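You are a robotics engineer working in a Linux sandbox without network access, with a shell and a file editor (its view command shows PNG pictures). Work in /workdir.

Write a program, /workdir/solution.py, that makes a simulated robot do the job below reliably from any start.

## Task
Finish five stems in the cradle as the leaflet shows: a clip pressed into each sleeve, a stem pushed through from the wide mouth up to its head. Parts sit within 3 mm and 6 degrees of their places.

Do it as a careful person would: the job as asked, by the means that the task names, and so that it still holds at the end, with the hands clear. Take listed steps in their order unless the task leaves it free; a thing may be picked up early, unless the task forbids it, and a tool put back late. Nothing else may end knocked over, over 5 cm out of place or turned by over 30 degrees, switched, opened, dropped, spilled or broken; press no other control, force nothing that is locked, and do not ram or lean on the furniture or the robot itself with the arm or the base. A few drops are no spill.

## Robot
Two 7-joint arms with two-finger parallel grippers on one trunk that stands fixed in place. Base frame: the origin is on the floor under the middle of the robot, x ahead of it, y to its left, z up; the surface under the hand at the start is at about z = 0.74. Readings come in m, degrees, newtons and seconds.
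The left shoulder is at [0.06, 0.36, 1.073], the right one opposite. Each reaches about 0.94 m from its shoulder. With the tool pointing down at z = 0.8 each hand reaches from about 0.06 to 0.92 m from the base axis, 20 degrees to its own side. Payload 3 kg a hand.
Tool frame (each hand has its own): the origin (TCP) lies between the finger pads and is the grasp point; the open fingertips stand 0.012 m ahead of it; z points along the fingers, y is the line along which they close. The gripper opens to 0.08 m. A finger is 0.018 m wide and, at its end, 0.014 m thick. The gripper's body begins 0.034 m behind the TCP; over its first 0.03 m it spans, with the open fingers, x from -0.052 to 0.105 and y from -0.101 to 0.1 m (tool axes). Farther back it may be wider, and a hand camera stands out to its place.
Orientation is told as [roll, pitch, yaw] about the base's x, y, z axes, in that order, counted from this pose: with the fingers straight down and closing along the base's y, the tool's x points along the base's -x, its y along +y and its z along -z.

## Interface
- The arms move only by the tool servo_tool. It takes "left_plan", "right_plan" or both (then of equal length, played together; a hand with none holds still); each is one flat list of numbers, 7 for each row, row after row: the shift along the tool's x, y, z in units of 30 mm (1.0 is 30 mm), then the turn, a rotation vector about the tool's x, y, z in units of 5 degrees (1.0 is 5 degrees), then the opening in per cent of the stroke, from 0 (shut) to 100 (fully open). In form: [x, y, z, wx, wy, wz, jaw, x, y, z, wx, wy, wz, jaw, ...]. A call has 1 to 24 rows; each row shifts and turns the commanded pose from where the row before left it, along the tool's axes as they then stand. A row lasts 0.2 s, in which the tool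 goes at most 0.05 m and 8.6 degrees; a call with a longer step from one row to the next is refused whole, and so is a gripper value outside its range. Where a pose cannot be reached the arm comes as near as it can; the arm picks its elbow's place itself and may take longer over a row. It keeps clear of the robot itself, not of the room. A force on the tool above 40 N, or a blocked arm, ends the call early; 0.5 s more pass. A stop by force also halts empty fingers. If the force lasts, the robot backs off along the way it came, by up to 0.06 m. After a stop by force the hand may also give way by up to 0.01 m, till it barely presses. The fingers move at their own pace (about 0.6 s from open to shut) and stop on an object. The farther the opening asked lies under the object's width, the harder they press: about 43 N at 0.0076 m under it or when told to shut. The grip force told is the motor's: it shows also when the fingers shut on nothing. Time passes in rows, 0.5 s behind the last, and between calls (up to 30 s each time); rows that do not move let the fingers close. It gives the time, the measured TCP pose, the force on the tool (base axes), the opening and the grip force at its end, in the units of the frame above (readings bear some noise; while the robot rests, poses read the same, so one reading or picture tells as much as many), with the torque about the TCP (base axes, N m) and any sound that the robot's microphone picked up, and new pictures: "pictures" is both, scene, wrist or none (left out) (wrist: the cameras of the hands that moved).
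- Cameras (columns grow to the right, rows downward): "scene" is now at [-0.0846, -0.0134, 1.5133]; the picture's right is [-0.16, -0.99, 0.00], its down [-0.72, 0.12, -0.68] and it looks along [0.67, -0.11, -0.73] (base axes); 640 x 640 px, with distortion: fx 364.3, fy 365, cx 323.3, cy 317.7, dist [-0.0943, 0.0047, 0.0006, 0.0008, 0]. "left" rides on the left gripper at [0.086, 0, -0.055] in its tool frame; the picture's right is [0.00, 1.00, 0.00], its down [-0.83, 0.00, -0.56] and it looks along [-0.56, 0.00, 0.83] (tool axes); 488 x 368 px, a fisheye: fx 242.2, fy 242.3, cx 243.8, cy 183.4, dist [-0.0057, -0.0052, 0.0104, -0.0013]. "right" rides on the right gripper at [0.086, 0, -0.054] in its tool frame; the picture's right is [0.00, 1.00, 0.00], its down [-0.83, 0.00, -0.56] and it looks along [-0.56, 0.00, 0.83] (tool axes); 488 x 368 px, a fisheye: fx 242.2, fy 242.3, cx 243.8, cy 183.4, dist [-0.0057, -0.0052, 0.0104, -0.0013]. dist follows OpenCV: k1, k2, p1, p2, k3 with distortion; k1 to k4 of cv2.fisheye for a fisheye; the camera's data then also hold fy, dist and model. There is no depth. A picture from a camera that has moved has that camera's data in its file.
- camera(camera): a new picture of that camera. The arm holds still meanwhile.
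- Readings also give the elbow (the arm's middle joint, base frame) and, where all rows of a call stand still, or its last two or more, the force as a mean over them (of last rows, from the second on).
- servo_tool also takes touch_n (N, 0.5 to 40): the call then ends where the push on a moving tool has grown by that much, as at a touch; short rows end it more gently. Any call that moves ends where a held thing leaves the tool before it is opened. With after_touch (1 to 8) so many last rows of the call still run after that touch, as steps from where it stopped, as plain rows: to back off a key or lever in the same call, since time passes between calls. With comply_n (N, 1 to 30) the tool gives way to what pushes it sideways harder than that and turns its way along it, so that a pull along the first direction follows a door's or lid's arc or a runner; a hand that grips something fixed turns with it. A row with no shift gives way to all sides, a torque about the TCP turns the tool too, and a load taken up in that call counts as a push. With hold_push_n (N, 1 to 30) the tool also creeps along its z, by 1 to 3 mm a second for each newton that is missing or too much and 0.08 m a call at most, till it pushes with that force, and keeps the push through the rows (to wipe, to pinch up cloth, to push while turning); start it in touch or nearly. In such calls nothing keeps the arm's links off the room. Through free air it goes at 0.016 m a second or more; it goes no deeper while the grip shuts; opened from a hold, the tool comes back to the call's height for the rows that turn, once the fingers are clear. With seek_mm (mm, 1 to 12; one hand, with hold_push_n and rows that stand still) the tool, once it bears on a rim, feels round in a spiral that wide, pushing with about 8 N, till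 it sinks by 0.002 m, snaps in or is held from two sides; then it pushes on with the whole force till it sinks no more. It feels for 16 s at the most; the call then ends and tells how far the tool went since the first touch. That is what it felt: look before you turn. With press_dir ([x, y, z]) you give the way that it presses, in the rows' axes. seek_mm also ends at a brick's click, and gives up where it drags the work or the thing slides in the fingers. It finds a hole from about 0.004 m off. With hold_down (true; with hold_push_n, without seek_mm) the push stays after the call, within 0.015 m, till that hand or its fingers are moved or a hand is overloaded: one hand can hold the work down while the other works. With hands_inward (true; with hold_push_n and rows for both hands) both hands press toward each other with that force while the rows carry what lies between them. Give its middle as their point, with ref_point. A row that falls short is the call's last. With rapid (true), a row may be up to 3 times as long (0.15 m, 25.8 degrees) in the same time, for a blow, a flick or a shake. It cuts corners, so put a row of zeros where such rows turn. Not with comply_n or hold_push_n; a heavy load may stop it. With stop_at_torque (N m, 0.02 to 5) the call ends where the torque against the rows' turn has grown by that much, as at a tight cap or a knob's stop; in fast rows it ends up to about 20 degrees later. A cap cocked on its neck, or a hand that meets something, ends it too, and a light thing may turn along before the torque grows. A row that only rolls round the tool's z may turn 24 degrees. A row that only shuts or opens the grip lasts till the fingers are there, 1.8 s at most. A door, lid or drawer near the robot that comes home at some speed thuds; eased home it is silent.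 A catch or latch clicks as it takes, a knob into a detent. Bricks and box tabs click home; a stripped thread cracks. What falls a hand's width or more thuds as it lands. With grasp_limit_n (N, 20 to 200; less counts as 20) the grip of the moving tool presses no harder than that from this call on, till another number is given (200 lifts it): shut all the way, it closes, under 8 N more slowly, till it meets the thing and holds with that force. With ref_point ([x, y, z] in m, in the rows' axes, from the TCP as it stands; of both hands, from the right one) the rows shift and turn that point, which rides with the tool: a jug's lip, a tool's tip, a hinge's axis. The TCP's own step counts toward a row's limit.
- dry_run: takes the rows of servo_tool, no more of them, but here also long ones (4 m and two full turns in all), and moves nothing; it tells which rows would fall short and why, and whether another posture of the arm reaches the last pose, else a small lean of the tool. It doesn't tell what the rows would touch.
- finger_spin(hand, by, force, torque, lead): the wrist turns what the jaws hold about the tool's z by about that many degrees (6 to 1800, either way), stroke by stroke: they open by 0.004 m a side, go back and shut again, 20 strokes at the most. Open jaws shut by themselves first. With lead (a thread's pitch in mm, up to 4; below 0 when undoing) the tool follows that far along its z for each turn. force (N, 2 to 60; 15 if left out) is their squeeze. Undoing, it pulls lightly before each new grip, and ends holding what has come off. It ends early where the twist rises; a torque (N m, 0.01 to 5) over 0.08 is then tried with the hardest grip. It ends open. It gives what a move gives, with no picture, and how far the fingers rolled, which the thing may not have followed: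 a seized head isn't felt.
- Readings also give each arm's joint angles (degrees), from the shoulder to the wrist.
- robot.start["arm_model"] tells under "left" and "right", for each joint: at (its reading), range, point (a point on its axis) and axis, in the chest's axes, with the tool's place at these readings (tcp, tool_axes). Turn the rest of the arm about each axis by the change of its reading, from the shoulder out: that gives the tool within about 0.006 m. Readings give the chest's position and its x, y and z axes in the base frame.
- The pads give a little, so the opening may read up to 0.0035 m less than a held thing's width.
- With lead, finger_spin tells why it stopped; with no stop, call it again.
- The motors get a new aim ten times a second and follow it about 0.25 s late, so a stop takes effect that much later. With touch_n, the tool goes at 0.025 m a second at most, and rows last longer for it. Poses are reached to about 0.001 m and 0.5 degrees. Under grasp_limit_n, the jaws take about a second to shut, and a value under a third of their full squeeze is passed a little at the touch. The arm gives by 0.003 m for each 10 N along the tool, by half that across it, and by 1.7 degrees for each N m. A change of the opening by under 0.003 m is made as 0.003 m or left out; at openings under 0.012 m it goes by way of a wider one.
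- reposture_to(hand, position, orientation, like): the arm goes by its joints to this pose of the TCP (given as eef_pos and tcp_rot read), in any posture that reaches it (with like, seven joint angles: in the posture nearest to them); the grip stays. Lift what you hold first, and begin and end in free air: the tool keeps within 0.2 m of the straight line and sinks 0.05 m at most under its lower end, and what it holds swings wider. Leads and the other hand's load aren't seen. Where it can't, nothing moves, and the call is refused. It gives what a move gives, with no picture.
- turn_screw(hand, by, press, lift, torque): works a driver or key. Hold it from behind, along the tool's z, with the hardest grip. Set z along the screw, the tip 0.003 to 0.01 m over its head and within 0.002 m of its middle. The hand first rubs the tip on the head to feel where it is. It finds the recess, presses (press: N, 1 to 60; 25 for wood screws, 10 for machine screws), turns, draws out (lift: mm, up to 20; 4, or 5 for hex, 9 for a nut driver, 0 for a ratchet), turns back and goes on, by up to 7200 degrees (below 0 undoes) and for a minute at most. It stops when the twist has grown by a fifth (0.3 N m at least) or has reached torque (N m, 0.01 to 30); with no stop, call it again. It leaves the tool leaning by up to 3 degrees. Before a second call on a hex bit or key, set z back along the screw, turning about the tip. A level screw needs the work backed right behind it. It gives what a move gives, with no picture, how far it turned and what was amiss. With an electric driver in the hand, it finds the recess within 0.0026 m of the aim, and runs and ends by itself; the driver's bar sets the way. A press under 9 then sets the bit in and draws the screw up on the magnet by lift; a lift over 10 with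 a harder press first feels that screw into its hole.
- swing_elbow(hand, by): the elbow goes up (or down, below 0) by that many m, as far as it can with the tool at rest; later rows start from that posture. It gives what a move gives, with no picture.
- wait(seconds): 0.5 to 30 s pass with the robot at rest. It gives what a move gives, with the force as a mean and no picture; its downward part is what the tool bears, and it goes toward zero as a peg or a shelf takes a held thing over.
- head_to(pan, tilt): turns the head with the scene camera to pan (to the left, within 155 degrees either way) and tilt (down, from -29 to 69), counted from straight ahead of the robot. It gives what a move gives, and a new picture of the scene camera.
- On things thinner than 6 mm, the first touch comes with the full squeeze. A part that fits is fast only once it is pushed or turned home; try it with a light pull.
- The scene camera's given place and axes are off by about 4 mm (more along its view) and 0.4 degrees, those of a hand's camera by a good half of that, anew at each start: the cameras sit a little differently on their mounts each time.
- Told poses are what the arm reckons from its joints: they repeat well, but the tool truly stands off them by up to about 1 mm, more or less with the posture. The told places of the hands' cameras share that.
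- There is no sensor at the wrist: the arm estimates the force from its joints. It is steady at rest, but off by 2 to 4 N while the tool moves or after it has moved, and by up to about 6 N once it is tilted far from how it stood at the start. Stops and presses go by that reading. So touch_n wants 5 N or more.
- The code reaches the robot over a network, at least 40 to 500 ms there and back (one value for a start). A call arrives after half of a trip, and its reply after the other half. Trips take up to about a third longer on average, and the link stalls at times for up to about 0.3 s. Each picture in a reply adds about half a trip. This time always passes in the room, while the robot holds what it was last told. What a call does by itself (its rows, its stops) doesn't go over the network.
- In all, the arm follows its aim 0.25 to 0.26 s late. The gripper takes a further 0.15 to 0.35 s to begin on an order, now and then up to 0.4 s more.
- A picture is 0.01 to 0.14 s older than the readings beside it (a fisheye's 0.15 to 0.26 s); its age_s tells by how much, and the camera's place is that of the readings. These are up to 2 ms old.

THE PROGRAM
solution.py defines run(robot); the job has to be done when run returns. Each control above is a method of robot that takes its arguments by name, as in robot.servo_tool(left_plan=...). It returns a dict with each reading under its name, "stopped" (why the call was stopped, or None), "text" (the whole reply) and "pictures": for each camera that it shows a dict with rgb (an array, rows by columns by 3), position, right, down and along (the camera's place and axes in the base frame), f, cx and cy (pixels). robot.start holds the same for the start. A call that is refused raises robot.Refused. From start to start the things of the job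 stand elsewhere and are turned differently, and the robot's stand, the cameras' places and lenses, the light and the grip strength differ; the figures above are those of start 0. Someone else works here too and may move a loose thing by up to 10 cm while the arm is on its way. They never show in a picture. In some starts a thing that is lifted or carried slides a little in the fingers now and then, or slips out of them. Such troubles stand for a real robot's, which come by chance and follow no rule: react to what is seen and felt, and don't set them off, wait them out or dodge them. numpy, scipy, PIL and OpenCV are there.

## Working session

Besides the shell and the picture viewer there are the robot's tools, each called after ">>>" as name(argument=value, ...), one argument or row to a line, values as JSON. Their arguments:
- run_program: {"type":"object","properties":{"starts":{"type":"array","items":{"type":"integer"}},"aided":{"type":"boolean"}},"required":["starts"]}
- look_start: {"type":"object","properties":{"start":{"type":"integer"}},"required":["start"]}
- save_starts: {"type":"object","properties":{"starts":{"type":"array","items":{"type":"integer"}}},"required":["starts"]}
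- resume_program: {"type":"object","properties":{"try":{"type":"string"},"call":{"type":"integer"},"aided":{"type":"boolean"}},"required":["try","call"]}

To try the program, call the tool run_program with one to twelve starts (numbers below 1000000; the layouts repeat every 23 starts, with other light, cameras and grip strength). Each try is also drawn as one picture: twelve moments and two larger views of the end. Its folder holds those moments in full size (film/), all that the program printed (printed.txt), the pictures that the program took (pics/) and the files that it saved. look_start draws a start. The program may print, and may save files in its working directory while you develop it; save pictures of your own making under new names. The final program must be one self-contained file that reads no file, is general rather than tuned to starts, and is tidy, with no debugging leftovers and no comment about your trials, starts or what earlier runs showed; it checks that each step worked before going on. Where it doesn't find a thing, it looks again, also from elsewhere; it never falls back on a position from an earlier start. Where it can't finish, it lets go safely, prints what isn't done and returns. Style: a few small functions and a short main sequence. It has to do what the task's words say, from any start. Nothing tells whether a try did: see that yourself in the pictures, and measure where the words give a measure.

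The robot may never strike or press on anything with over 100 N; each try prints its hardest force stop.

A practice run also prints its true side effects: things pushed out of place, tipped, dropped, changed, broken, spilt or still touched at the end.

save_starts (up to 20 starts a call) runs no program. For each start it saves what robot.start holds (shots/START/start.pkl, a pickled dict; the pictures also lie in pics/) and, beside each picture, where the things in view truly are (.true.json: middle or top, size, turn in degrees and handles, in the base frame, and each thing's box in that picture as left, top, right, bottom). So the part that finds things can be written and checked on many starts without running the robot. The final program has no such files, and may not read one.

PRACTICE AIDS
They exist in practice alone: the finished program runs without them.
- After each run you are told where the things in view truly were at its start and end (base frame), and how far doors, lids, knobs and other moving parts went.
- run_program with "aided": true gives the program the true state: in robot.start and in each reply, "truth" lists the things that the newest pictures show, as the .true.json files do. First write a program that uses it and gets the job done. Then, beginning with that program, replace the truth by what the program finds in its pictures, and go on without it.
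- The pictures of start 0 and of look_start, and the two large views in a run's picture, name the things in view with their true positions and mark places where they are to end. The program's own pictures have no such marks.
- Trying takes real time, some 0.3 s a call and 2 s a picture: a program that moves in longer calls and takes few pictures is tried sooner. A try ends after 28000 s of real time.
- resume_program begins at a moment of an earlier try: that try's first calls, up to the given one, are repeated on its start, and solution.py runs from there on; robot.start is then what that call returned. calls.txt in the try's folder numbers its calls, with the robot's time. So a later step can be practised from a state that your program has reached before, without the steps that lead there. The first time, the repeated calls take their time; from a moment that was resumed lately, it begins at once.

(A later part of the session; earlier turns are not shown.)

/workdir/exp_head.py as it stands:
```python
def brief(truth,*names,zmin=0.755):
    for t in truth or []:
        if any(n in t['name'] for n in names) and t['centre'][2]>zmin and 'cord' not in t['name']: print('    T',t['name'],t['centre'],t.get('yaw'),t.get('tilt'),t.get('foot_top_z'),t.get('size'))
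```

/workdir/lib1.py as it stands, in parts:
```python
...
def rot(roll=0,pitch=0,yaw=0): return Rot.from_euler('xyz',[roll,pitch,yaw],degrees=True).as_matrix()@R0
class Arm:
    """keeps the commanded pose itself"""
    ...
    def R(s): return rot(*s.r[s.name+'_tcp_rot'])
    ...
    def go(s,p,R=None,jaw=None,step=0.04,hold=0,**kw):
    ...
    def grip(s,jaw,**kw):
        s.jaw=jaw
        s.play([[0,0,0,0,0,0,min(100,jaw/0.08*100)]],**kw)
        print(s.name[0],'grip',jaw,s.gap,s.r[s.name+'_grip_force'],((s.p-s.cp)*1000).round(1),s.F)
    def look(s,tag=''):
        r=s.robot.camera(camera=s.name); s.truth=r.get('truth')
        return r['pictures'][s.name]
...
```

```bash
cd /workdir; ls; cat lib1.py; cat exp_head.py; cat geo.py; cat calib_dev.py
```

```text
calib_dev.py
calib_dev2.py
calib_dev3.py
exp_head.py
geo.py
lib0.py
lib1.py
mont.py
pics
runs
shots
solution.py
start0
tmp
up.py
import numpy as np, cv2, time, pickle
from scipy.spatial.transform import Rotation as Rot
R0=np.diag([-1.,1.,-1.])
def rot(roll=0,pitch=0,yaw=0): return Rot.from_euler('xyz',[roll,pitch,yaw],degrees=True).as_matrix()@R0
class Arm:
    """keeps the commanded pose itself"""
    def __init__(s,robot,name):
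        s.robot=robot; s.name=name; s.r=robot.start; s.jaw=s.r[name+'_finger_gap']; s.cp=s.p; s.cR=s.R
    @property
    def p(s): return np.array(s.r[s.name+'_eef_pos'])
    @property
    def R(s): return rot(*s.r[s.name+'_tcp_rot'])
    @property
    def F(s): return np.array(s.r[s.name+'_contact_force'])
    @property
    def gap(s): return s.r[s.name+'_finger_gap']
    def rows(s,p,R,step=0.04,turn=8.0):
        p0,Ra=s.cp,s.cR
        rv=Rot.from_matrix(Ra.T@R).as_rotvec()
        n=int(max(1,np.ceil(np.linalg.norm(p-p0)/step),np.ceil(np.degrees(np.linalg.norm(rv))/turn)))
        out=[]
        for i in range(n):
            Ri=Ra@Rot.from_rotvec(rv*i/n).as_matrix()
            out.append(list(Ri.T@(p-p0)/n/0.03)+list(np.degrees(rv)/n/5)+[min(100,s.jaw/0.08*100)])
        return out
    def play(s,rows,**kw):
        s.r=s.robot.servo_tool(**{s.name+'_plan':[float(x) for r in rows for x in r]},**kw)
        ex=[l for l in s.r['text'].split('\n') if not l.startswith(('stopped','left joints','right joints','left_','right_','t:','chest','head','pictures'))]
        if s.r['stopped'] or ex: print('  !!',s.name,(s.r['stopped'] or '')[:70],ex)
        return s.r
    def go(s,p,R=None,jaw=None,step=0.04,hold=0,**kw):
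        p=np.array(p,float); R=s.cR if R is None else R
        if jaw is not None: s.jaw=jaw
        rows=s.rows(p,R,step)+[[0]*6+[min(100,s.jaw/0.08*100)]]*hold
        while len(rows)>24:
            s.play(rows[:24]); rows=rows[24:]
        s.play(rows,**kw)
        s.cp,s.cR=p,R
        s.say('go')
        if s.r['stopped'] or np.linalg.norm(s.p-p)>0.01: s.cp,s.cR=s.p,s.R
        return s.r
    def say(s,w):
        print(s.name[0],w,(s.cp*1000).round(1),'err',((s.p-s.cp)*1000).round(1),np.degrees(Rot.from_matrix(s.R@s.cR.T).as_rotvec()).round(1),'F',s.F,'gap',s.gap,'q',np.round(s.r[s.name+'_joint angles']).astype(int),'t',s.r['t'])
    def grip(s,jaw,**kw):
        s.jaw=jaw
        s.play([[0,0,0,0,0,0,min(100,jaw/0.08*100)]],**kw)
        print(s.name[0],'grip',jaw,s.gap,s.r[s.name+'_grip_force'],((s.p-s.cp)*1000).round(1),s.F)
    def look(s,tag=''):
        r=s.robot.camera(camera=s.name); s.truth=r.get('truth')
        return r['pictures'][s.name]
def show(truth,*names):
    for t in truth or []:
        if any(n in t['name'] for n in names): print('   ',{k:v for k,v in t.items() if k not in('box',)})
def brief(truth,*names,zmin=0.755):
    for t in truth or []:
        if any(n in t['name'] for n in names) and t['centre'][2]>zmin and 'cord' not in t['name']: print('    T',t['name'],t['centre'],t.get('yaw'),t.get('tilt'),t.get('foot_top_z'),t.get('size'))
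import numpy as np, cv2, pickle, json
def project(cam, P):
    P=np.asarray(P,float); d=P-np.asarray(cam['position'])
    x=d@np.asarray(cam['right']); y=d@np.asarray(cam['down']); z=d@np.asarray(cam['along'])
    k=cam['dist']
    if cam['model']=='fisheye':
        r=np.hypot(x,y)+1e-12; th=np.arctan2(r,z); t2=th*th
        s=th*(1+t2*(k[0]+t2*(k[1]+t2*(k[2]+t2*k[3]))))/r
        u,v=x*s,y*s
    else:
        a,b=x/z,y/z; r2=a*a+b*b; s=1+r2*(k[0]+r2*(k[1]+r2*k[4]))
        u=a*s+2*k[2]*a*b+k[3]*(r2+2*a*a); v=b*s+k[2]*(r2+2*b*b)+2*k[3]*a*b
    return np.stack([cam['f']*u+cam['cx'],cam['fy']*v+cam['cy']],-1)
def ortho(cam,x0,x1,y0,y1,z,res):
    xs=np.arange(x1,x0,-res); ys=np.arange(y1,y0,-res)
    X,Y=np.meshgrid(xs,ys,indexing='ij')
    uv=project(cam,np.stack([X,Y,np.full_like(X,z)],-1)).astype(np.float32)
    return cv2.remap(cam['rgb'],uv[...,0],uv[...,1],cv2.INTER_CUBIC)
def load(path):
    c=json.load(open(path.replace('.png','.json'))); c['rgb']=cv2.imread(path)[...,::-1].copy(); return c
def ray(cam,uv):
    uv=np.asarray(uv,float)
    a=(uv[...,0]-cam['cx'])/cam['f']; b=(uv[...,1]-cam['cy'])/cam['fy']; k=cam['dist']
    if cam['model']=='fisheye':
        r=np.hypot(a,b)+1e-12; th=r.copy()
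        for _ in range(8):
            t2=th*th; th=r/(1+t2*(k[0]+t2*(k[1]+t2*(k[2]+t2*k[3]))))
        x,y,z=a/r*np.sin(th),b/r*np.sin(th),np.cos(th)
    else:
        x,y=a.copy(),b.copy()
        for _ in range(10):
            r2=x*x+y*y; s=1+r2*(k[0]+r2*(k[1]+r2*k[4]))
            x,y=(a-2*k[2]*x*y-k[3]*(r2+2*x*x))/s,(b-k[2]*(r2+2*y*y)-2*k[3]*x*y)/s
        z=np.ones_like(x)
    d=x[...,None]*np.array(cam['right'])+y[...,None]*np.array(cam['down'])+z[...,None]*np.array(cam['along'])
    return d/np.linalg.norm(d,axis=-1,keepdims=True)
def on_plane(cam,uv,z):
    d=ray(cam,uv); c=np.array(cam['position']); return c+d*((z-c[2])/d[...,2])[...,None]
def tri(obs):
    A=np.zeros((3,3)); b=np.zeros(3)
    for cam,uv in obs:
        d=ray(cam,np.array([uv],float))[0]; M=np.eye(3)-np.outer(d,d); A+=M; b+=M@np.array(cam['position'])
    P=np.linalg.solve(A,b)
    return P,[np.round(project(c,P)-uv,1) for c,uv in obs]
def plane(cam,o,u,v,w,h,res):
    a=np.arange(0,w,res); b=np.arange(0,h,res)
    P=np.array(o)+a[None,:,None]*np.array(u)+b[:,None,None]*np.array(v)
    uv=project(cam,P).astype(np.float32)
    return cv2.remap(cam['rgb'],uv[...,0],uv[...,1],cv2.INTER_CUBIC)
def grid(im,res,u0,v0,step=0.01,g=0.55,lines=True):
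    im=np.ascontiguousarray((255*(im[...,::-1]/255.)**g).astype(np.uint8)); ov=im.copy()
    for k in np.arange(np.ceil(u0/step)*step,u0+im.shape[1]*res,step):
        x=int(round((k-u0)/res)); cv2.line(ov,(x,0),(x,im.shape[0] if lines else 8),(0,255,0),1)
        cv2.putText(im,str(round(k*1000)),(x+2,12),0,0.4,(0,0,255),1)
    for k in np.arange(np.ceil(v0/step)*step,v0+im.shape[0]*res,step):
        y=int(round((k-v0)/res)); cv2.line(ov,(0,y),(im.shape[1] if lines else 8,y),(0,255,0),1)
        cv2.putText(im,str(round(k*1000)),(2,y-2),0,0.4,(0,0,255),1)
    return cv2.addWeighted(im,0.75,ov,0.25,0)
def local(cam,c,yaw,z,hw,hh,res,step=0.005,**k):
    u=np.array([np.cos(np.radians(yaw)),np.sin(np.radians(yaw)),0]); v=np.array([u[1],-u[0],0])
    o=np.array([c[0],c[1],z])-u*hw-v*hh
    return grid(plane(cam,o,u,v,2*hw-1e-9,2*hh-1e-9,res),res,-hw,-hh,step,**k)
from geo import *
from lib1 import rot
from scipy.optimize import minimize
from scipy.ndimage import map_coordinates
from scipy.spatial.transform import Rotation as Rot
def toolcam(c,p,R):
    d=dict(c); d['position']=R.T@(np.array(c['position'])-p)
    for k in ('right','down','along'): d[k]=R.T@np.array(c[k])
    return d
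def edges(g,G,n=12):
    z0,t1,t2,t3,t4,xb,zb,w=np.array(G)/1000; out=[];u=np.linspace(0.12,0.88,n)[:,None]
    for s in (1,-1):
        for a,b,d in [((w,s*(g+t1),z0),(xb,s*(g+t2),z0+zb),(0,s,0)),((-w,s*(g+t3),z0),(w,s*(g+t4),z0),(0,s,0)),
                      ((-w,s*(g+.001),z0),(-w,s*(g+t3),z0),(0,0,-1)),((xb,s*(g+.002),z0+zb),(xb,s*(g+t2),z0+zb),(0,0,1))]:
            a,b=np.array(a),np.array(b); out.append(np.stack([a+(b-a)*u,np.tile((b-a),(n,1)),np.tile(d,(n,1))],1))
    return np.concatenate(out)
def shifted(c,q):
    d=dict(c); Rr=Rot.from_rotvec(np.array(c['along'])*np.radians(q[3]/2)).as_matrix()
    d['position']=c['position']+np.array(q[:3])/1000
    for k in ('right','down','along'): d[k]=Rr@c[k]
    return d
def contrast(c,im,E,d=0.8):
    p=project(c,E[:,0]); t=project(c,E[:,0]+E[:,1]*1e-3)-p; o=project(c,E[:,0]+E[:,2]*1e-4)-p
    n=t[:,::-1]*[1,-1]; n*=(np.sign((n*o).sum(1))/np.linalg.norm(n,axis=1))[:,None]
    f=lambda q:map_coordinates(im,q[:,::-1].T,order=1,mode='nearest')
    return f(p+n*d)-f(p-n*d)
def prep(c):
    g=np.sqrt(c['rgb'].astype(np.float32).mean(2)/255)
    return [cv2.GaussianBlur(g,(0,0),s) for s in (3,1.5,0.8)]
def fit(c,ims,g,G,q=None):
    E=edges(g,G); lv=zip(ims,(3,1.5,0.9),(1.5,.5,.2))
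    if q is None: q=np.zeros(4)
    else: lv=list(lv)[2:]
    for im,d,st in lv:
        r=minimize(lambda q:-np.tanh(contrast(shifted(c,q),im,E,d)/0.25).mean(),q,method='Nelder-Mead',options=dict(initial_simplex=np.vstack([q,q+np.eye(4)*st]),xatol=0.01,fatol=1e-5)); q=r.x
    return q,-r.fun
```

View /workdir/start0/pics/000_scene.png

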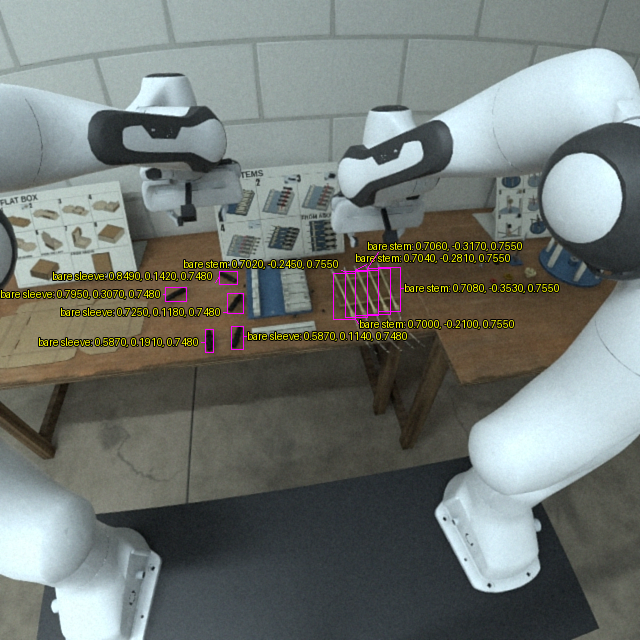

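```bash
cd /workdir; ls runs; ls runs/008_start0 runs/008_start0/pics; cat runs/008_start0/calls.txt | cut -c1-150; ls tmp | head -80; cat mont.py; cat shots/0/pics/000_right.true.json | head -c 3000
```

```text
002_start1
004_start0
005_start0
006_start0
007_start0
008_start0
009_start0
runs/008_start0:
calls.txt
film
film.png
pics
printed.txt
solution.py

runs/008_start0/pics:
036_left.json
036_left.png
039_left.json
039_left.png
042_left.json
042_left.png
044_left.json
044_left.png
046_left.json
046_left.png
051_left.json
051_left.png
057_left.json
057_left.png
070_left.json
070_left.png
1 1.8 s servo_tool
2 5.2 s servo_tool
3 6.8 s servo_tool
4 9.0 s servo_tool
5 9.6 s camera
6 11.3 s servo_tool
7 14.5 s servo_tool
8 15.9 s servo_tool
9 16.4 s camera
10 18.4 s servo_tool
11 18.9 s camera
12 20.8 s servo_tool
13 22.1 s servo_tool
14 22.7 s camera
15 24.2 s servo_tool
16 27.8 s servo_tool
17 29.3 s servo_tool
18 31.1 s servo_tool
19 32.4 s servo_tool
20 33.0 s camera
21 35.6 s servo_tool
22 36.3 s camera
23 38.2 s servo_tool
24 38.8 s camera
25 42.5 s servo_tool
26 43.8 s servo_tool
27 44.4 s camera
28 45.9 s servo_tool
29 47.4 s servo_tool
30 48.0 s camera
31 49.8 s servo_tool
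32 50.3 s camera
33 52.3 s servo_tool
34 52.9 s camera
35 54.8 s servo_tool
36 55.3 s camera
37 56.9 s servo_tool
38 58.5 s servo_tool
39 60.0 s servo_tool
40 60.5 s camera
41 62.9 s servo_tool
42 64.3 s servo_tool
43 65.9 s servo_tool
44 66.5 s camera
45 68.4 s servo_tool
46 70.0 s servo_tool
47 71.7 s servo_tool
48 73.4 s servo_tool
49 75.0 s servo_tool
50 76.6 s servo_tool
51 78.2 s servo_tool
52 79.8 s servo_tool
53 81.2 s servo_tool
54 82.7 s servo_tool
55 83.3 s camera
a.png
all0.png
all1.png
b.png
c.png
import sys,cv2,numpy as np
# mont.py out scale cols gamma x0 y0 w h files...   (crop in the 180-degree turned picture)
out,s,cols,g=sys.argv[1],float(sys.argv[2]),int(sys.argv[3]),float(sys.argv[4]); x0,y0,w,h=map(int,sys.argv[5:9])
ims=[]
for f in sys.argv[9:]:
    im=cv2.imread(f)[::-1,::-1][y0:y0+h,x0:x0+w]
    im=cv2.resize((255*(im/255.)**g).astype(np.uint8),None,fx=s,fy=s,interpolation=cv2.INTER_CUBIC)
    cv2.putText(im,f.split('/')[-1][:-4],(3,14),0,0.5,(0,255,255),1); ims.append(im)
while len(ims)%cols: ims.append(ims[0]*0)
cv2.imwrite(out,np.vstack([np.hstack(ims[i:i+cols]) for i in range(0,len(ims),cols)]))
{"time_s": 0.0, "things": [{"name": "bare sleeve", "centre": [0.587, 0.191, 0.748], "size": [0.068, 0.023, 0.017], "yaw": 5.0, "tilt": 0, "foot_top_z": [0.74, 0.757], "box": [449, 106, 471, 146]}, {"name": "bare stem", "centre": [0.7, -0.21, 0.755], "size": [0.203, 0.012, 0.008], "yaw": 6.0, "tilt": 0, "foot_top_z": [0.751, 0.759], "box": [258, 113, 271, 219]}, {"name": "bare sleeve", "centre": [0.587, 0.114, 0.748], "size": [0.068, 0.023, 0.017], "yaw": 165.0, "tilt": 0, "foot_top_z": [0.74, 0.757], "box": [421, 100, 451, 142]}, {"name": "bare stem", "centre": [0.702, -0.245, 0.755], "size": [0.203, 0.012, 0.008], "yaw": 4.0, "tilt": 0, "foot_top_z":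 [0.751, 0.759], "box": [235, 114, 249, 221]}, {"name": "bare sleeve", "centre": [0.849, 0.142, 0.748], "size": [0.068, 0.023, 0.017], "yaw": -135.0, "tilt": 0, "foot_top_z": [0.74, 0.757], "box": [397, 215, 413, 236]}, {"name": "bare stem", "centre": [0.704, -0.281, 0.755], "size": [0.203, 0.012, 0.008], "yaw": 3.0, "tilt": 0, "foot_top_z": [0.751, 0.759], "box": [211, 115, 230, 222]}, {"name": "bare sleeve", "centre": [0.725, 0.118, 0.748], "size": [0.068, 0.023, 0.017], "yaw": -28.0, "tilt": 0, "foot_top_z": [0.74, 0.757], "box": [405, 168, 430, 198]}, {"name": "bare stem", "centre": [0.706, -0.317, 0.755], "size": [0.203, 0.012, 0.008], "yaw": 2.0, "tilt": 0, "foot_top_z": [0.751, 0.759], "box": [188, 118, 211, 223]}, {"name": "bare sleeve", "centre": [0.795, 0.307, 0.748], "size": [0.068, 0.023, 0.017], "yaw": 124.0, "tilt": 0, "foot_top_z": [0.74, 0.757], "box": [444, 197, 466, 215]}, {"name": "bare stem", "centre": [0.708, -0.353, 0.755], "size": [0.203, 0.012, 0.008], "yaw": 0.0, "tilt": 0, "foot_top_z": [0.751, 0.759], "box": [167, 120, 190, 223]}, {"name": "roller clip", "centre": [0.708, 0.245, 0.742], "size": [0.012, 0.008, 0.005], "yaw": -179.0, "tilt": 0, "foot_top_z": [0.74, 0.745], "box": [452, 173, 456, 179]}, {"name": "tied white cord", "centre": [0.538, -0.235, 0.741], "corners": [[0.485, -0.261, 0.722], [0.485, -0.261, 0.722], [0.599, -0.221, 0.755], [0.599, -0.221, 0.755]], "top_z": 0.755, "box": [231, 35, 261, 114]}, {"name": "tied white cord", "centre": [0.539, -0.266, 0.741], "corners": [[0.487, -0.295, 0.72], [0.487, -0.295, 0.72], [0.6, -0.253, 0.755], [0.6, -0.253, 0.755]], "top_z": 0.755, "box": [205, 36, 239, 115]}, {"name": "tied white cord", "centre": [0.54, -0.301, 0.74], "corners": [[0.49, -0.333, 0.717], [0.49, -0.333, 0.717], [0.602, -0.287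, 0.755], [0.602, -0.287, 0.755]], "top_z": 0.755, "box": [178, 38, 219, 118]}, {"name": "tied white cord", "centre": [0.541, -0.336, 0.74], "corners": [[0.493, -0.371, 0.714], [0.493, -0.371, 0.714], [0.604, -0.321, 0.755], [0.604, -0.321, 0.755]], "top_z": 0.755, "box": [152, 41, 198, 121]}, {"name": "tied white cord", "centre": [0.543, -0.368, 0.739], "corners": [[0.496, -0.405, 0.712], [0.496, -0.405, 0.712], [0.606, -0.353, 0.755], [0.606, -0.353, 0.755]], "top_z": 0.755, "box": [132, 45, 179, 123]}]}
```

```bash
cd /workdir; ls runs/00[4-7]*/pics | grep png | tr '\n' ' '; cat runs/008_start0/solution.py | tail -40; python mont.py tmp/a.png 1.5 2 0.7 0 0 488 368 runs/008_start0/pics/070_left.png shots/0/pics/000_right.png shots/0/pics/000_left.png runs/008_start0/pics/036_left.png
```

```text
000_left.png 000_right.png 000_scene.png 003_left.png 006_left.png 008_left.png 011_left.png 013_left.png 015_left.png 018_left.png 020_left.png 023_left.png 028_left.png 032_left.png 037_left.png 041_left.png 043_left.png 048_right.png 051_right.png 053_right.png 056_right.png 000_left.png 000_right.png 000_scene.png 005_right.png 007_right.png 009_right.png 012_right.png 015_right.png 018_right.png 020_right.png 025_right.png 027_right.png 029_right.png 032_right.png 036_right.png 041_right.png 047_left.png 051_left.png 055_left.png 059_left.png 061_left.png 064_left.png 000_left.png 000_right.png 000_scene.png 042_right.png 044_right.png 047_right.png 049_right.png 050_left.png 053_right.png 055_right.png 057_scene.png 000_left.png 000_right.png 000_scene.png 006_left.png 011_left.png 014_left.png 018_left.png 025_left.png 028_left.png 031_left.png 035_left.png 039_right.png         return s.r
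    def go(s,p,R=None,jaw=None,step=0.04,hold=0,**kw):
        p=np.array(p,float); R=s.cR if R is None else R
        if jaw is not None: s.jaw=jaw
        rows=s.rows(p,R,step)+[[0]*6+[min(100,s.jaw/0.08*100)]]*hold
        while len(rows)>24:
            s.play(rows[:24]); rows=rows[24:]
        s.play(rows,**kw)
        s.cp,s.cR=p,R
        s.say('go')
        if s.r['stopped'] or np.linalg.norm(s.p-p)>0.01: s.cp,s.cR=s.p,s.R
        return s.r
    def say(s,w):
        print(s.name[0],w,(s.cp*1000).round(1),'err',((s.p-s.cp)*1000).round(1),np.degrees(Rot.from_matrix(s.R@s.cR.T).as_rotvec()).round(1),'F',s.F,'gap',s.gap,'q',np.round(s.r[s.name+'_joint angles']).astype(int),'t',s.r['t'])
    def grip(s,jaw,**kw):
        s.jaw=jaw
        s.play([[0,0,0,0,0,0,min(100,jaw/0.08*100)]],**kw)
        print(s.name[0],'grip',jaw,s.gap,s.r[s.name+'_grip_force'],((s.p-s.cp)*1000).round(1),s.F)
    def look(s,tag=''):
        r=s.robot.camera(camera=s.name); s.truth=r.get('truth')
        return r['pictures'][s.name]
def show(truth,*names):
    for t in truth or []:
        if any(n in t['name'] for n in names): print('   ',{k:v for k,v in t.items() if k not in('box',)})
def brief(truth,*names,zmin=0.755):
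    for t in truth or []:
        if any(n in t['name'] for n in names) and t['centre'][2]>zmin and 'cord' not in t['name']: print('    T',t['name'],t['centre'],t.get('yaw'),t.get('tilt'),t.get('foot_top_z'),t.get('size'))
def run(robot):
    L=Arm(robot,'left'); L.jaw=0; L.cp=np.array([0.6803,-0.065,0.80]); L.cR=rot()
    L.go([0.6803,-0.0645,0.799]);
    L.go([0.6803,-0.0645,0.785],touch_n=5); L.look(); brief(L.truth,'clip','sleeve')
    for k in range(3):
        L.go(L.cp+[0,0,-0.001],hold=2); L.look(); brief(L.truth,'clip','sleeve')
    L.go(L.cp+[0,0,0.0025])
    L.grip(0.02); L.go(L.cp+[0.04,0,0.01]); L.look(); brief(L.truth,'clip','sleeve')
    L.grip(0.0); L.go([0.6803+0.0055,-0.0645,0.803])
    L.go([0.6803+0.0055,-0.0645,0.785],touch_n=5); L.look(); brief(L.truth,'clip','sleeve')
    for k in range(8):
        L.go(L.cp+[0,0,-0.001],hold=2)
    L.go(L.cp+[0,0,0.015]);L.go(L.cp+[0.04,0,0.0]); L.look(); brief(L.truth,'clip','sleeve')
```

View /workdir/tmp/a.png

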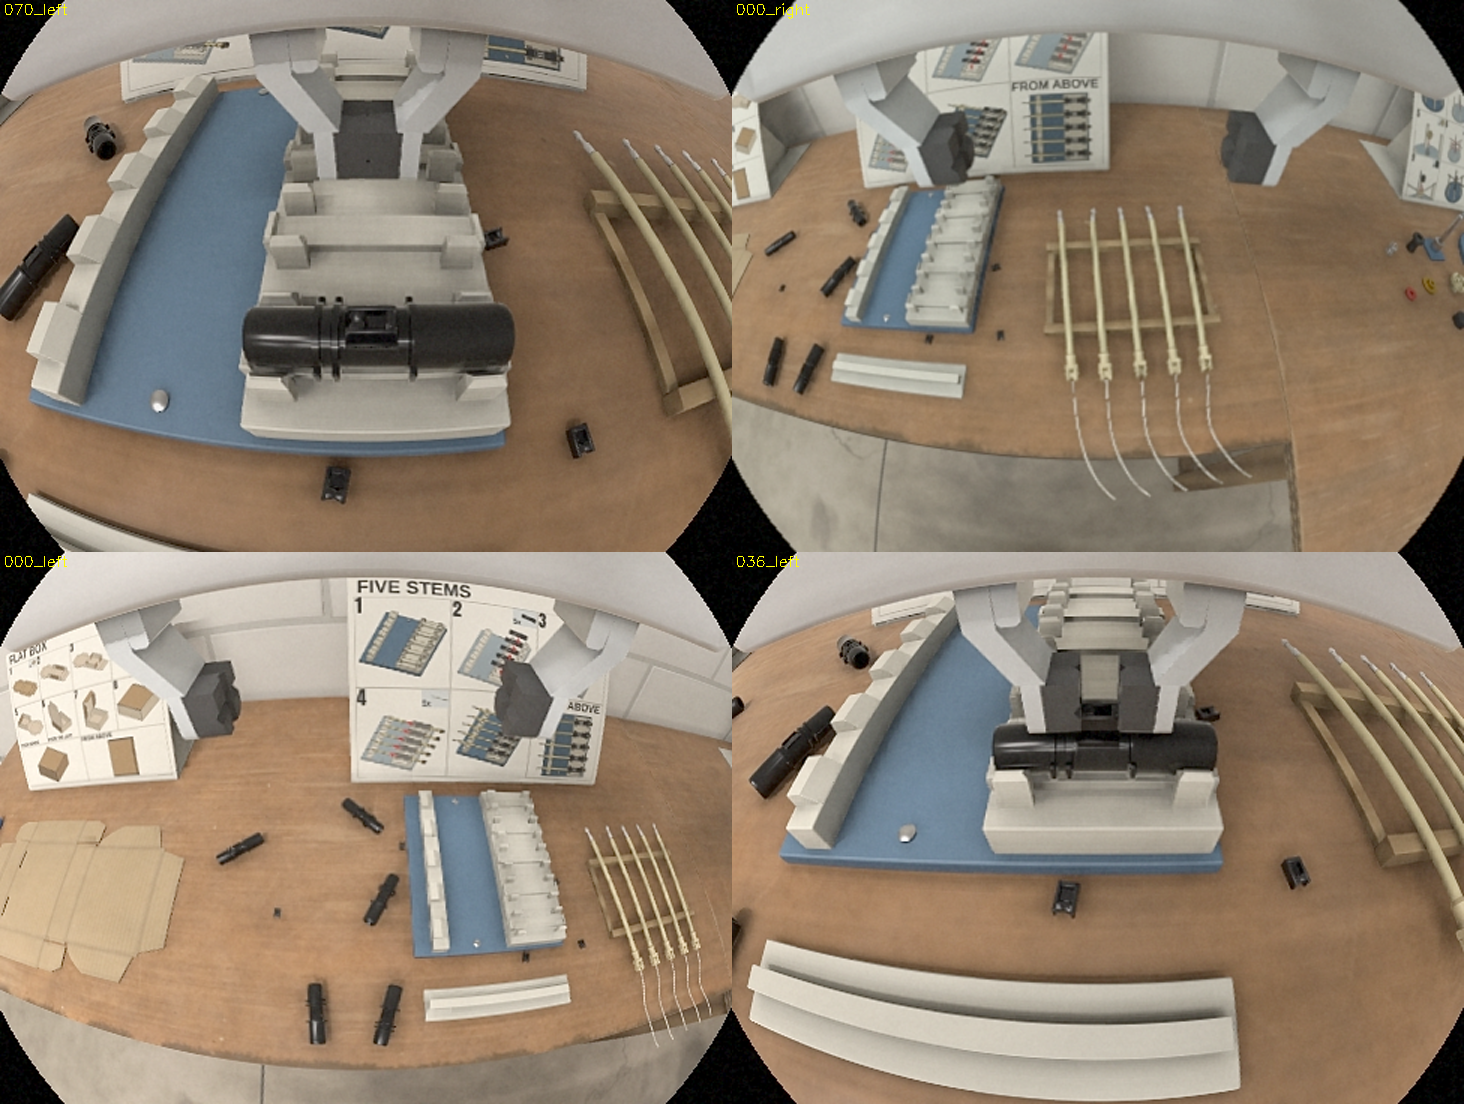

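```bash
cd /workdir; tail -2 runs/008_start0/calls.txt; cat lib1.py exp_head.py > solution.py; cat >> solution.py <<'E'
def run(robot):
    L=Arm(robot,'left'); R=Arm(robot,'right'); L.jaw=0.08
    L.go([0.66,0.10,0.90])
    u=np.array([np.cos(np.radians(6)),np.sin(np.radians(6)),0]); c=np.array([0.700,-0.210,0.755])
    g=c-u*0.096+[0,0,0.005]
    R.go([0.66,-0.24,0.86],rot(0,0,6)); R.look()
    R.go(g+[0,0,0.03],jaw=0.03); R.look()
    R.go(g,step=0.02); R.look()
    R.grip(0); R.look()
    R.go(g+[0,0,0.06],step=0.02); R.look(); brief(R.truth,'stem')
    y0=-0.101-0.23
    R.go([0.6803,y0,0.83],rot(0,0,90),step=0.02); R.look(); brief(R.truth,'stem')
    R.go([0.6803,y0,0.781],step=0.02)
    L.go([0.72,-0.08,0.83],rot()); L.look(); brief(L.truth,'stem','sleeve')
    L.go([0.76,-0.08,0.81],rot()); L.look(); brief(L.truth,'stem','sleeve')
E
```

```text
54 82.7 s servo_tool
55 83.3 s camera
```

>>> resume_program(
  try="runs/008_start0",
  call=55,
  aided=true,
)

```text
start 0: the program ran to its end; ended at 113 s after 18 calls; force stops 0; side effects: th stem1 is still touched; picture: runs/010_start0/film.png
truly, at the start (base frame, m): bare sleeve middle [0.587, 0.191, 0.748], turned 5.0 degrees; bare stem middle [0.7, -0.21, 0.755], turned 6.0 degrees; bare sleeve middle [0.587, 0.114, 0.748], turned 165.0 degrees; bare stem middle [0.702, -0.245, 0.755], turned 4.0 degrees; bare sleeve middle [0.849, 0.142, 0.748], turned -135.0 degrees; bare stem middle [0.704, -0.281, 0.755], turned 3.0 degrees; bare sleeve middle [0.725, 0.118, 0.748], turned -28.0 degrees; bare stem middle [0.706, -0.317, 0.755], turned 2.0 degrees; bare sleeve middle [0.795, 0.307, 0.748], turned 124.0 degrees; bare stem middle [0.708, -0.353, 0.755], turned 0.0 degrees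; roller clip middle [0.708, 0.245, 0.742], turned -179.0 degrees; tied white cord middle [0.538, -0.235, 0.741]; tied white cord middle [0.539, -0.266, 0.741]; tied white cord middle [0.54, -0.301, 0.74]; tied white cord middle [0.541, -0.336, 0.74]; tied white cord middle [0.543, -0.368, 0.739]
truly, at the end (base frame, m): bare sleeve middle [0.68, -0.067, 0.776], turned 90.0 degrees; bare stem middle [0.681, -0.235, 0.777], turned 90.0 degrees; bare sleeve middle [0.587, 0.114, 0.748], turned 165.0 degrees; bare stem middle [0.7, -0.24, 0.755], turned 3.0 degrees; bare sleeve middle [0.849, 0.142, 0.748], turned -135.0 degrees; bare stem middle [0.704, -0.281, 0.755], turned 3.0 degrees; bare sleeve middle [0.725, 0.118, 0.748], turned -28.0 degrees; bare stem middle [0.706, -0.317, 0.755], turned 2.0 degrees; bare sleeve middle [0.795, 0.307, 0.748], turned 124.0 degrees; bare stem middle [0.708, -0.353, 0.755], turned 0.0 degrees; roller clip middle [0.68, -0.065, 0.784], turned 90.0 degrees; roller clip middle [0.652, -0.14, 0.742], turned -170.0 degrees; roller clip middle [0.743, -0.121, 0.742], turned -71.0 degrees; roller clip middle [0.644, -0.055, 0.742], turned 171.0 degrees; tied white cord middle [0.637, -0.348, 0.759]; stem rest middle [0.718, -0.28, 0.746], turned -87.0 degrees
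truly, parts that move: white tip turns from 0 (shut) to 90 (open) degrees: 4 at the start, 4 to 4 on the way, 4 at the end
l go [660. 100. 900.] err [-0.7  0.3 -0.7] [-0.1 -0.2 -0.1] F [-0.3 -0.4  0.4] gap 0.0797 q [ 25  30  -2 103   1  47  23] t 86.3
r go [ 660. -240.  860.] err [-0.2  0.3  0. ] [ 0.1 -0.1 -0.1] F [ 0.3 -0.7 -0.5] gap 0.08 q [  9  28   2 114  -2  39   6] t 89.7
r go [ 604.5 -220.   790. ] err [-0.2 -0.5  0.4] [ 0.  -0.1 -0.2] F [-1.4 -0.4  1.1] gap 0.0301 q [ 12  30   2 124  -2  26  10] t 92.1
r go [ 604.5 -220.   760. ] err [0.4 0.4 3.4] [-0.2 -0.1 -0.3] F [-2.5  0.6  7.4] gap 0.0301 q [ 13  34   2 122  -3  24  11] t 94.3
r grip 0 0.0105 43.2 [0.3 0.1 0.1] [-1.2 -1.7  0.5]
r go [ 604.5 -220.   820. ] err [-0.8 -0.2 -0.1] [0. 0. 0.] F [-0.7 -0.4 -2.4] gap 0.0105 q [ 12  26   2 124  -2  29  10] t 100.3
    T bare stem [0.699, -0.21, 0.816] 6.0 2 [0.808, 0.823] [0.203, 0.012, 0.008]
r go [ 680.3 -331.   830. ] err [ 0.6  0.6 -0.1] [ 0.   0.  -0.3] F [ 2.3 -0.3 -1.8] gap 0.0105 q [-13  34  16 111 -15  38 -77] t 104.5
    T bare stem [0.682, -0.235, 0.826] 89.0 2 [0.818, 0.834] [0.203, 0.012, 0.008]
r go [ 680.3 -331.   781. ] err [ 0.3  0.2 -0.3] [0.  0.  0.2] F [-0.2 -0.5 -1.2] gap 0.0105 q [-12  40  15 109 -17  33 -76] t 106.9
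l go [720. -80. 830.] err [ 0.   0.6 -0.3] [-0.1 -0.2  0.1] F [ 0.5 -0.1  1.2] gap 0.0797 q [34 66  0 50  0 64 34] t 109.9
    T bare sleeve [0.68, -0.067, 0.776] 90.0 0 [0.767, 0.784] [0.068, 0.023, 0.017]
    T bare stem [0.681, -0.235, 0.777] 90.0 2 [0.769, 0.785] [0.203, 0.012, 0.008]
  !! left  ['left hand out of reach, approached as far as the arm can: row 1 (row 1: the arm is stretched; short by 0.003 m and 0.0 degrees)']
l go [760. -80. 810.] err [-23.6   0.3  11.9] [-0.2 -0.2  0.1] F [-0.8 -0.6  1.1] gap 0.0797 q [33 78  0 29  0 73 33] t 112.1
    T bare sleeve [0.68, -0.067, 0.776] 90.0 0 [0.767, 0.784] [0.068, 0.023, 0.017]
    T bare stem [0.681, -0.235, 0.777] 90.0 2 [0.769, 0.785] [0.203, 0.012, 0.008]
```

```bash
cd /workdir; ls runs/010_start0/pics | grep png; python mont.py tmp/a.png 1.2 3 0.7 0 0 488 368 runs/010_start0/pics/*_right.png runs/010_start0/pics/*_left.png
```

```text
072_left.png
077_right.png
079_right.png
081_right.png
084_right.png
087_right.png
089_right.png
093_left.png
095_left.png
```

View /workdir/tmp/a.png

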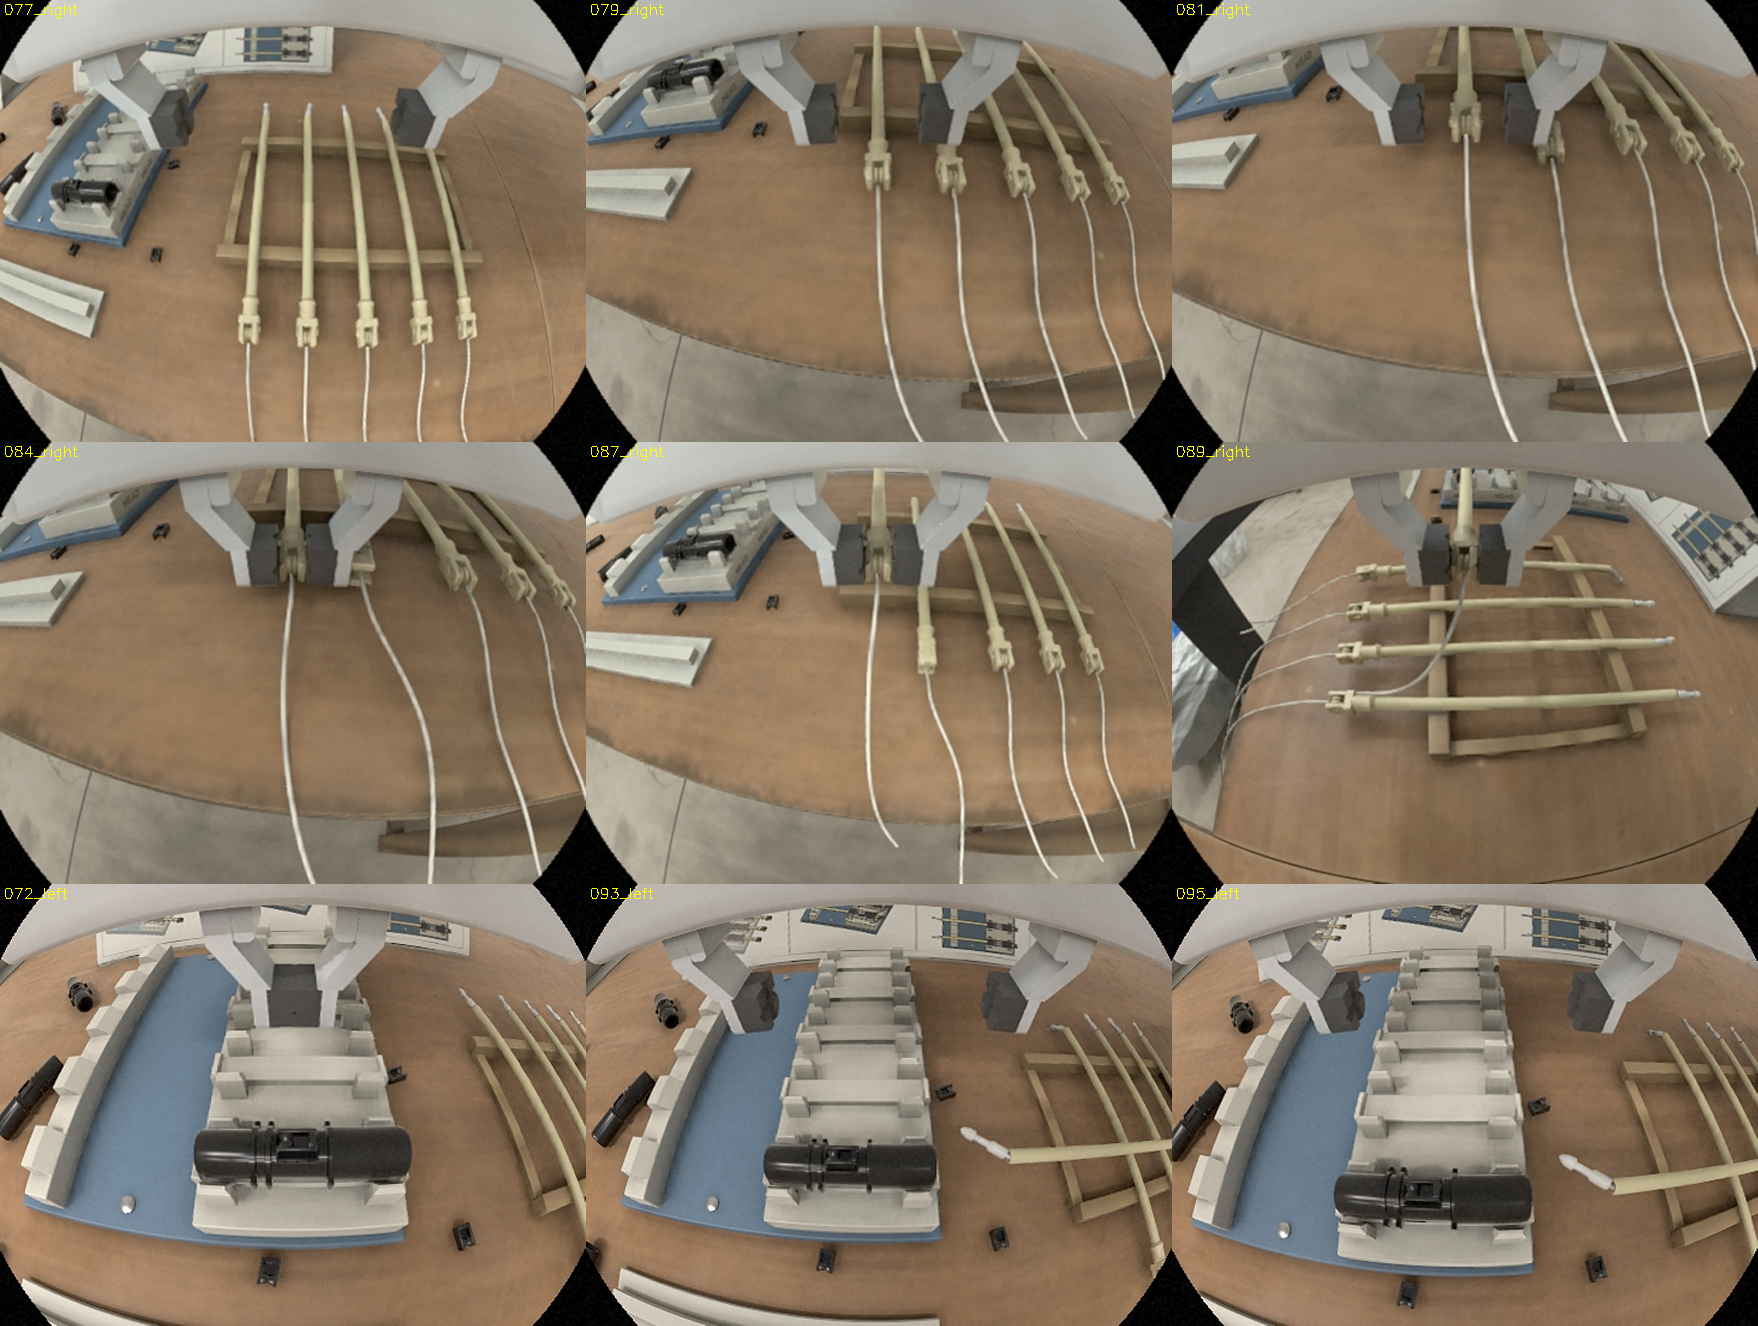

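```bash
cd /workdir; python mont.py tmp/a.png 6 2 0.7 290 180 130 110 runs/010_start0/pics/093_left.png runs/010_start0/pics/095_left.png; python mont.py tmp/b.png 8 1 0.7 330 85 130 140 runs/010_start0/pics/089_right.png; python - <<'E'
import cv2,numpy as np
a=cv2.imread('tmp/a.png');b=cv2.imread('tmp/b.png');print(a.shape,b.shape)
E
```

```text
(660, 1560, 3) (1120, 1040, 3)
```

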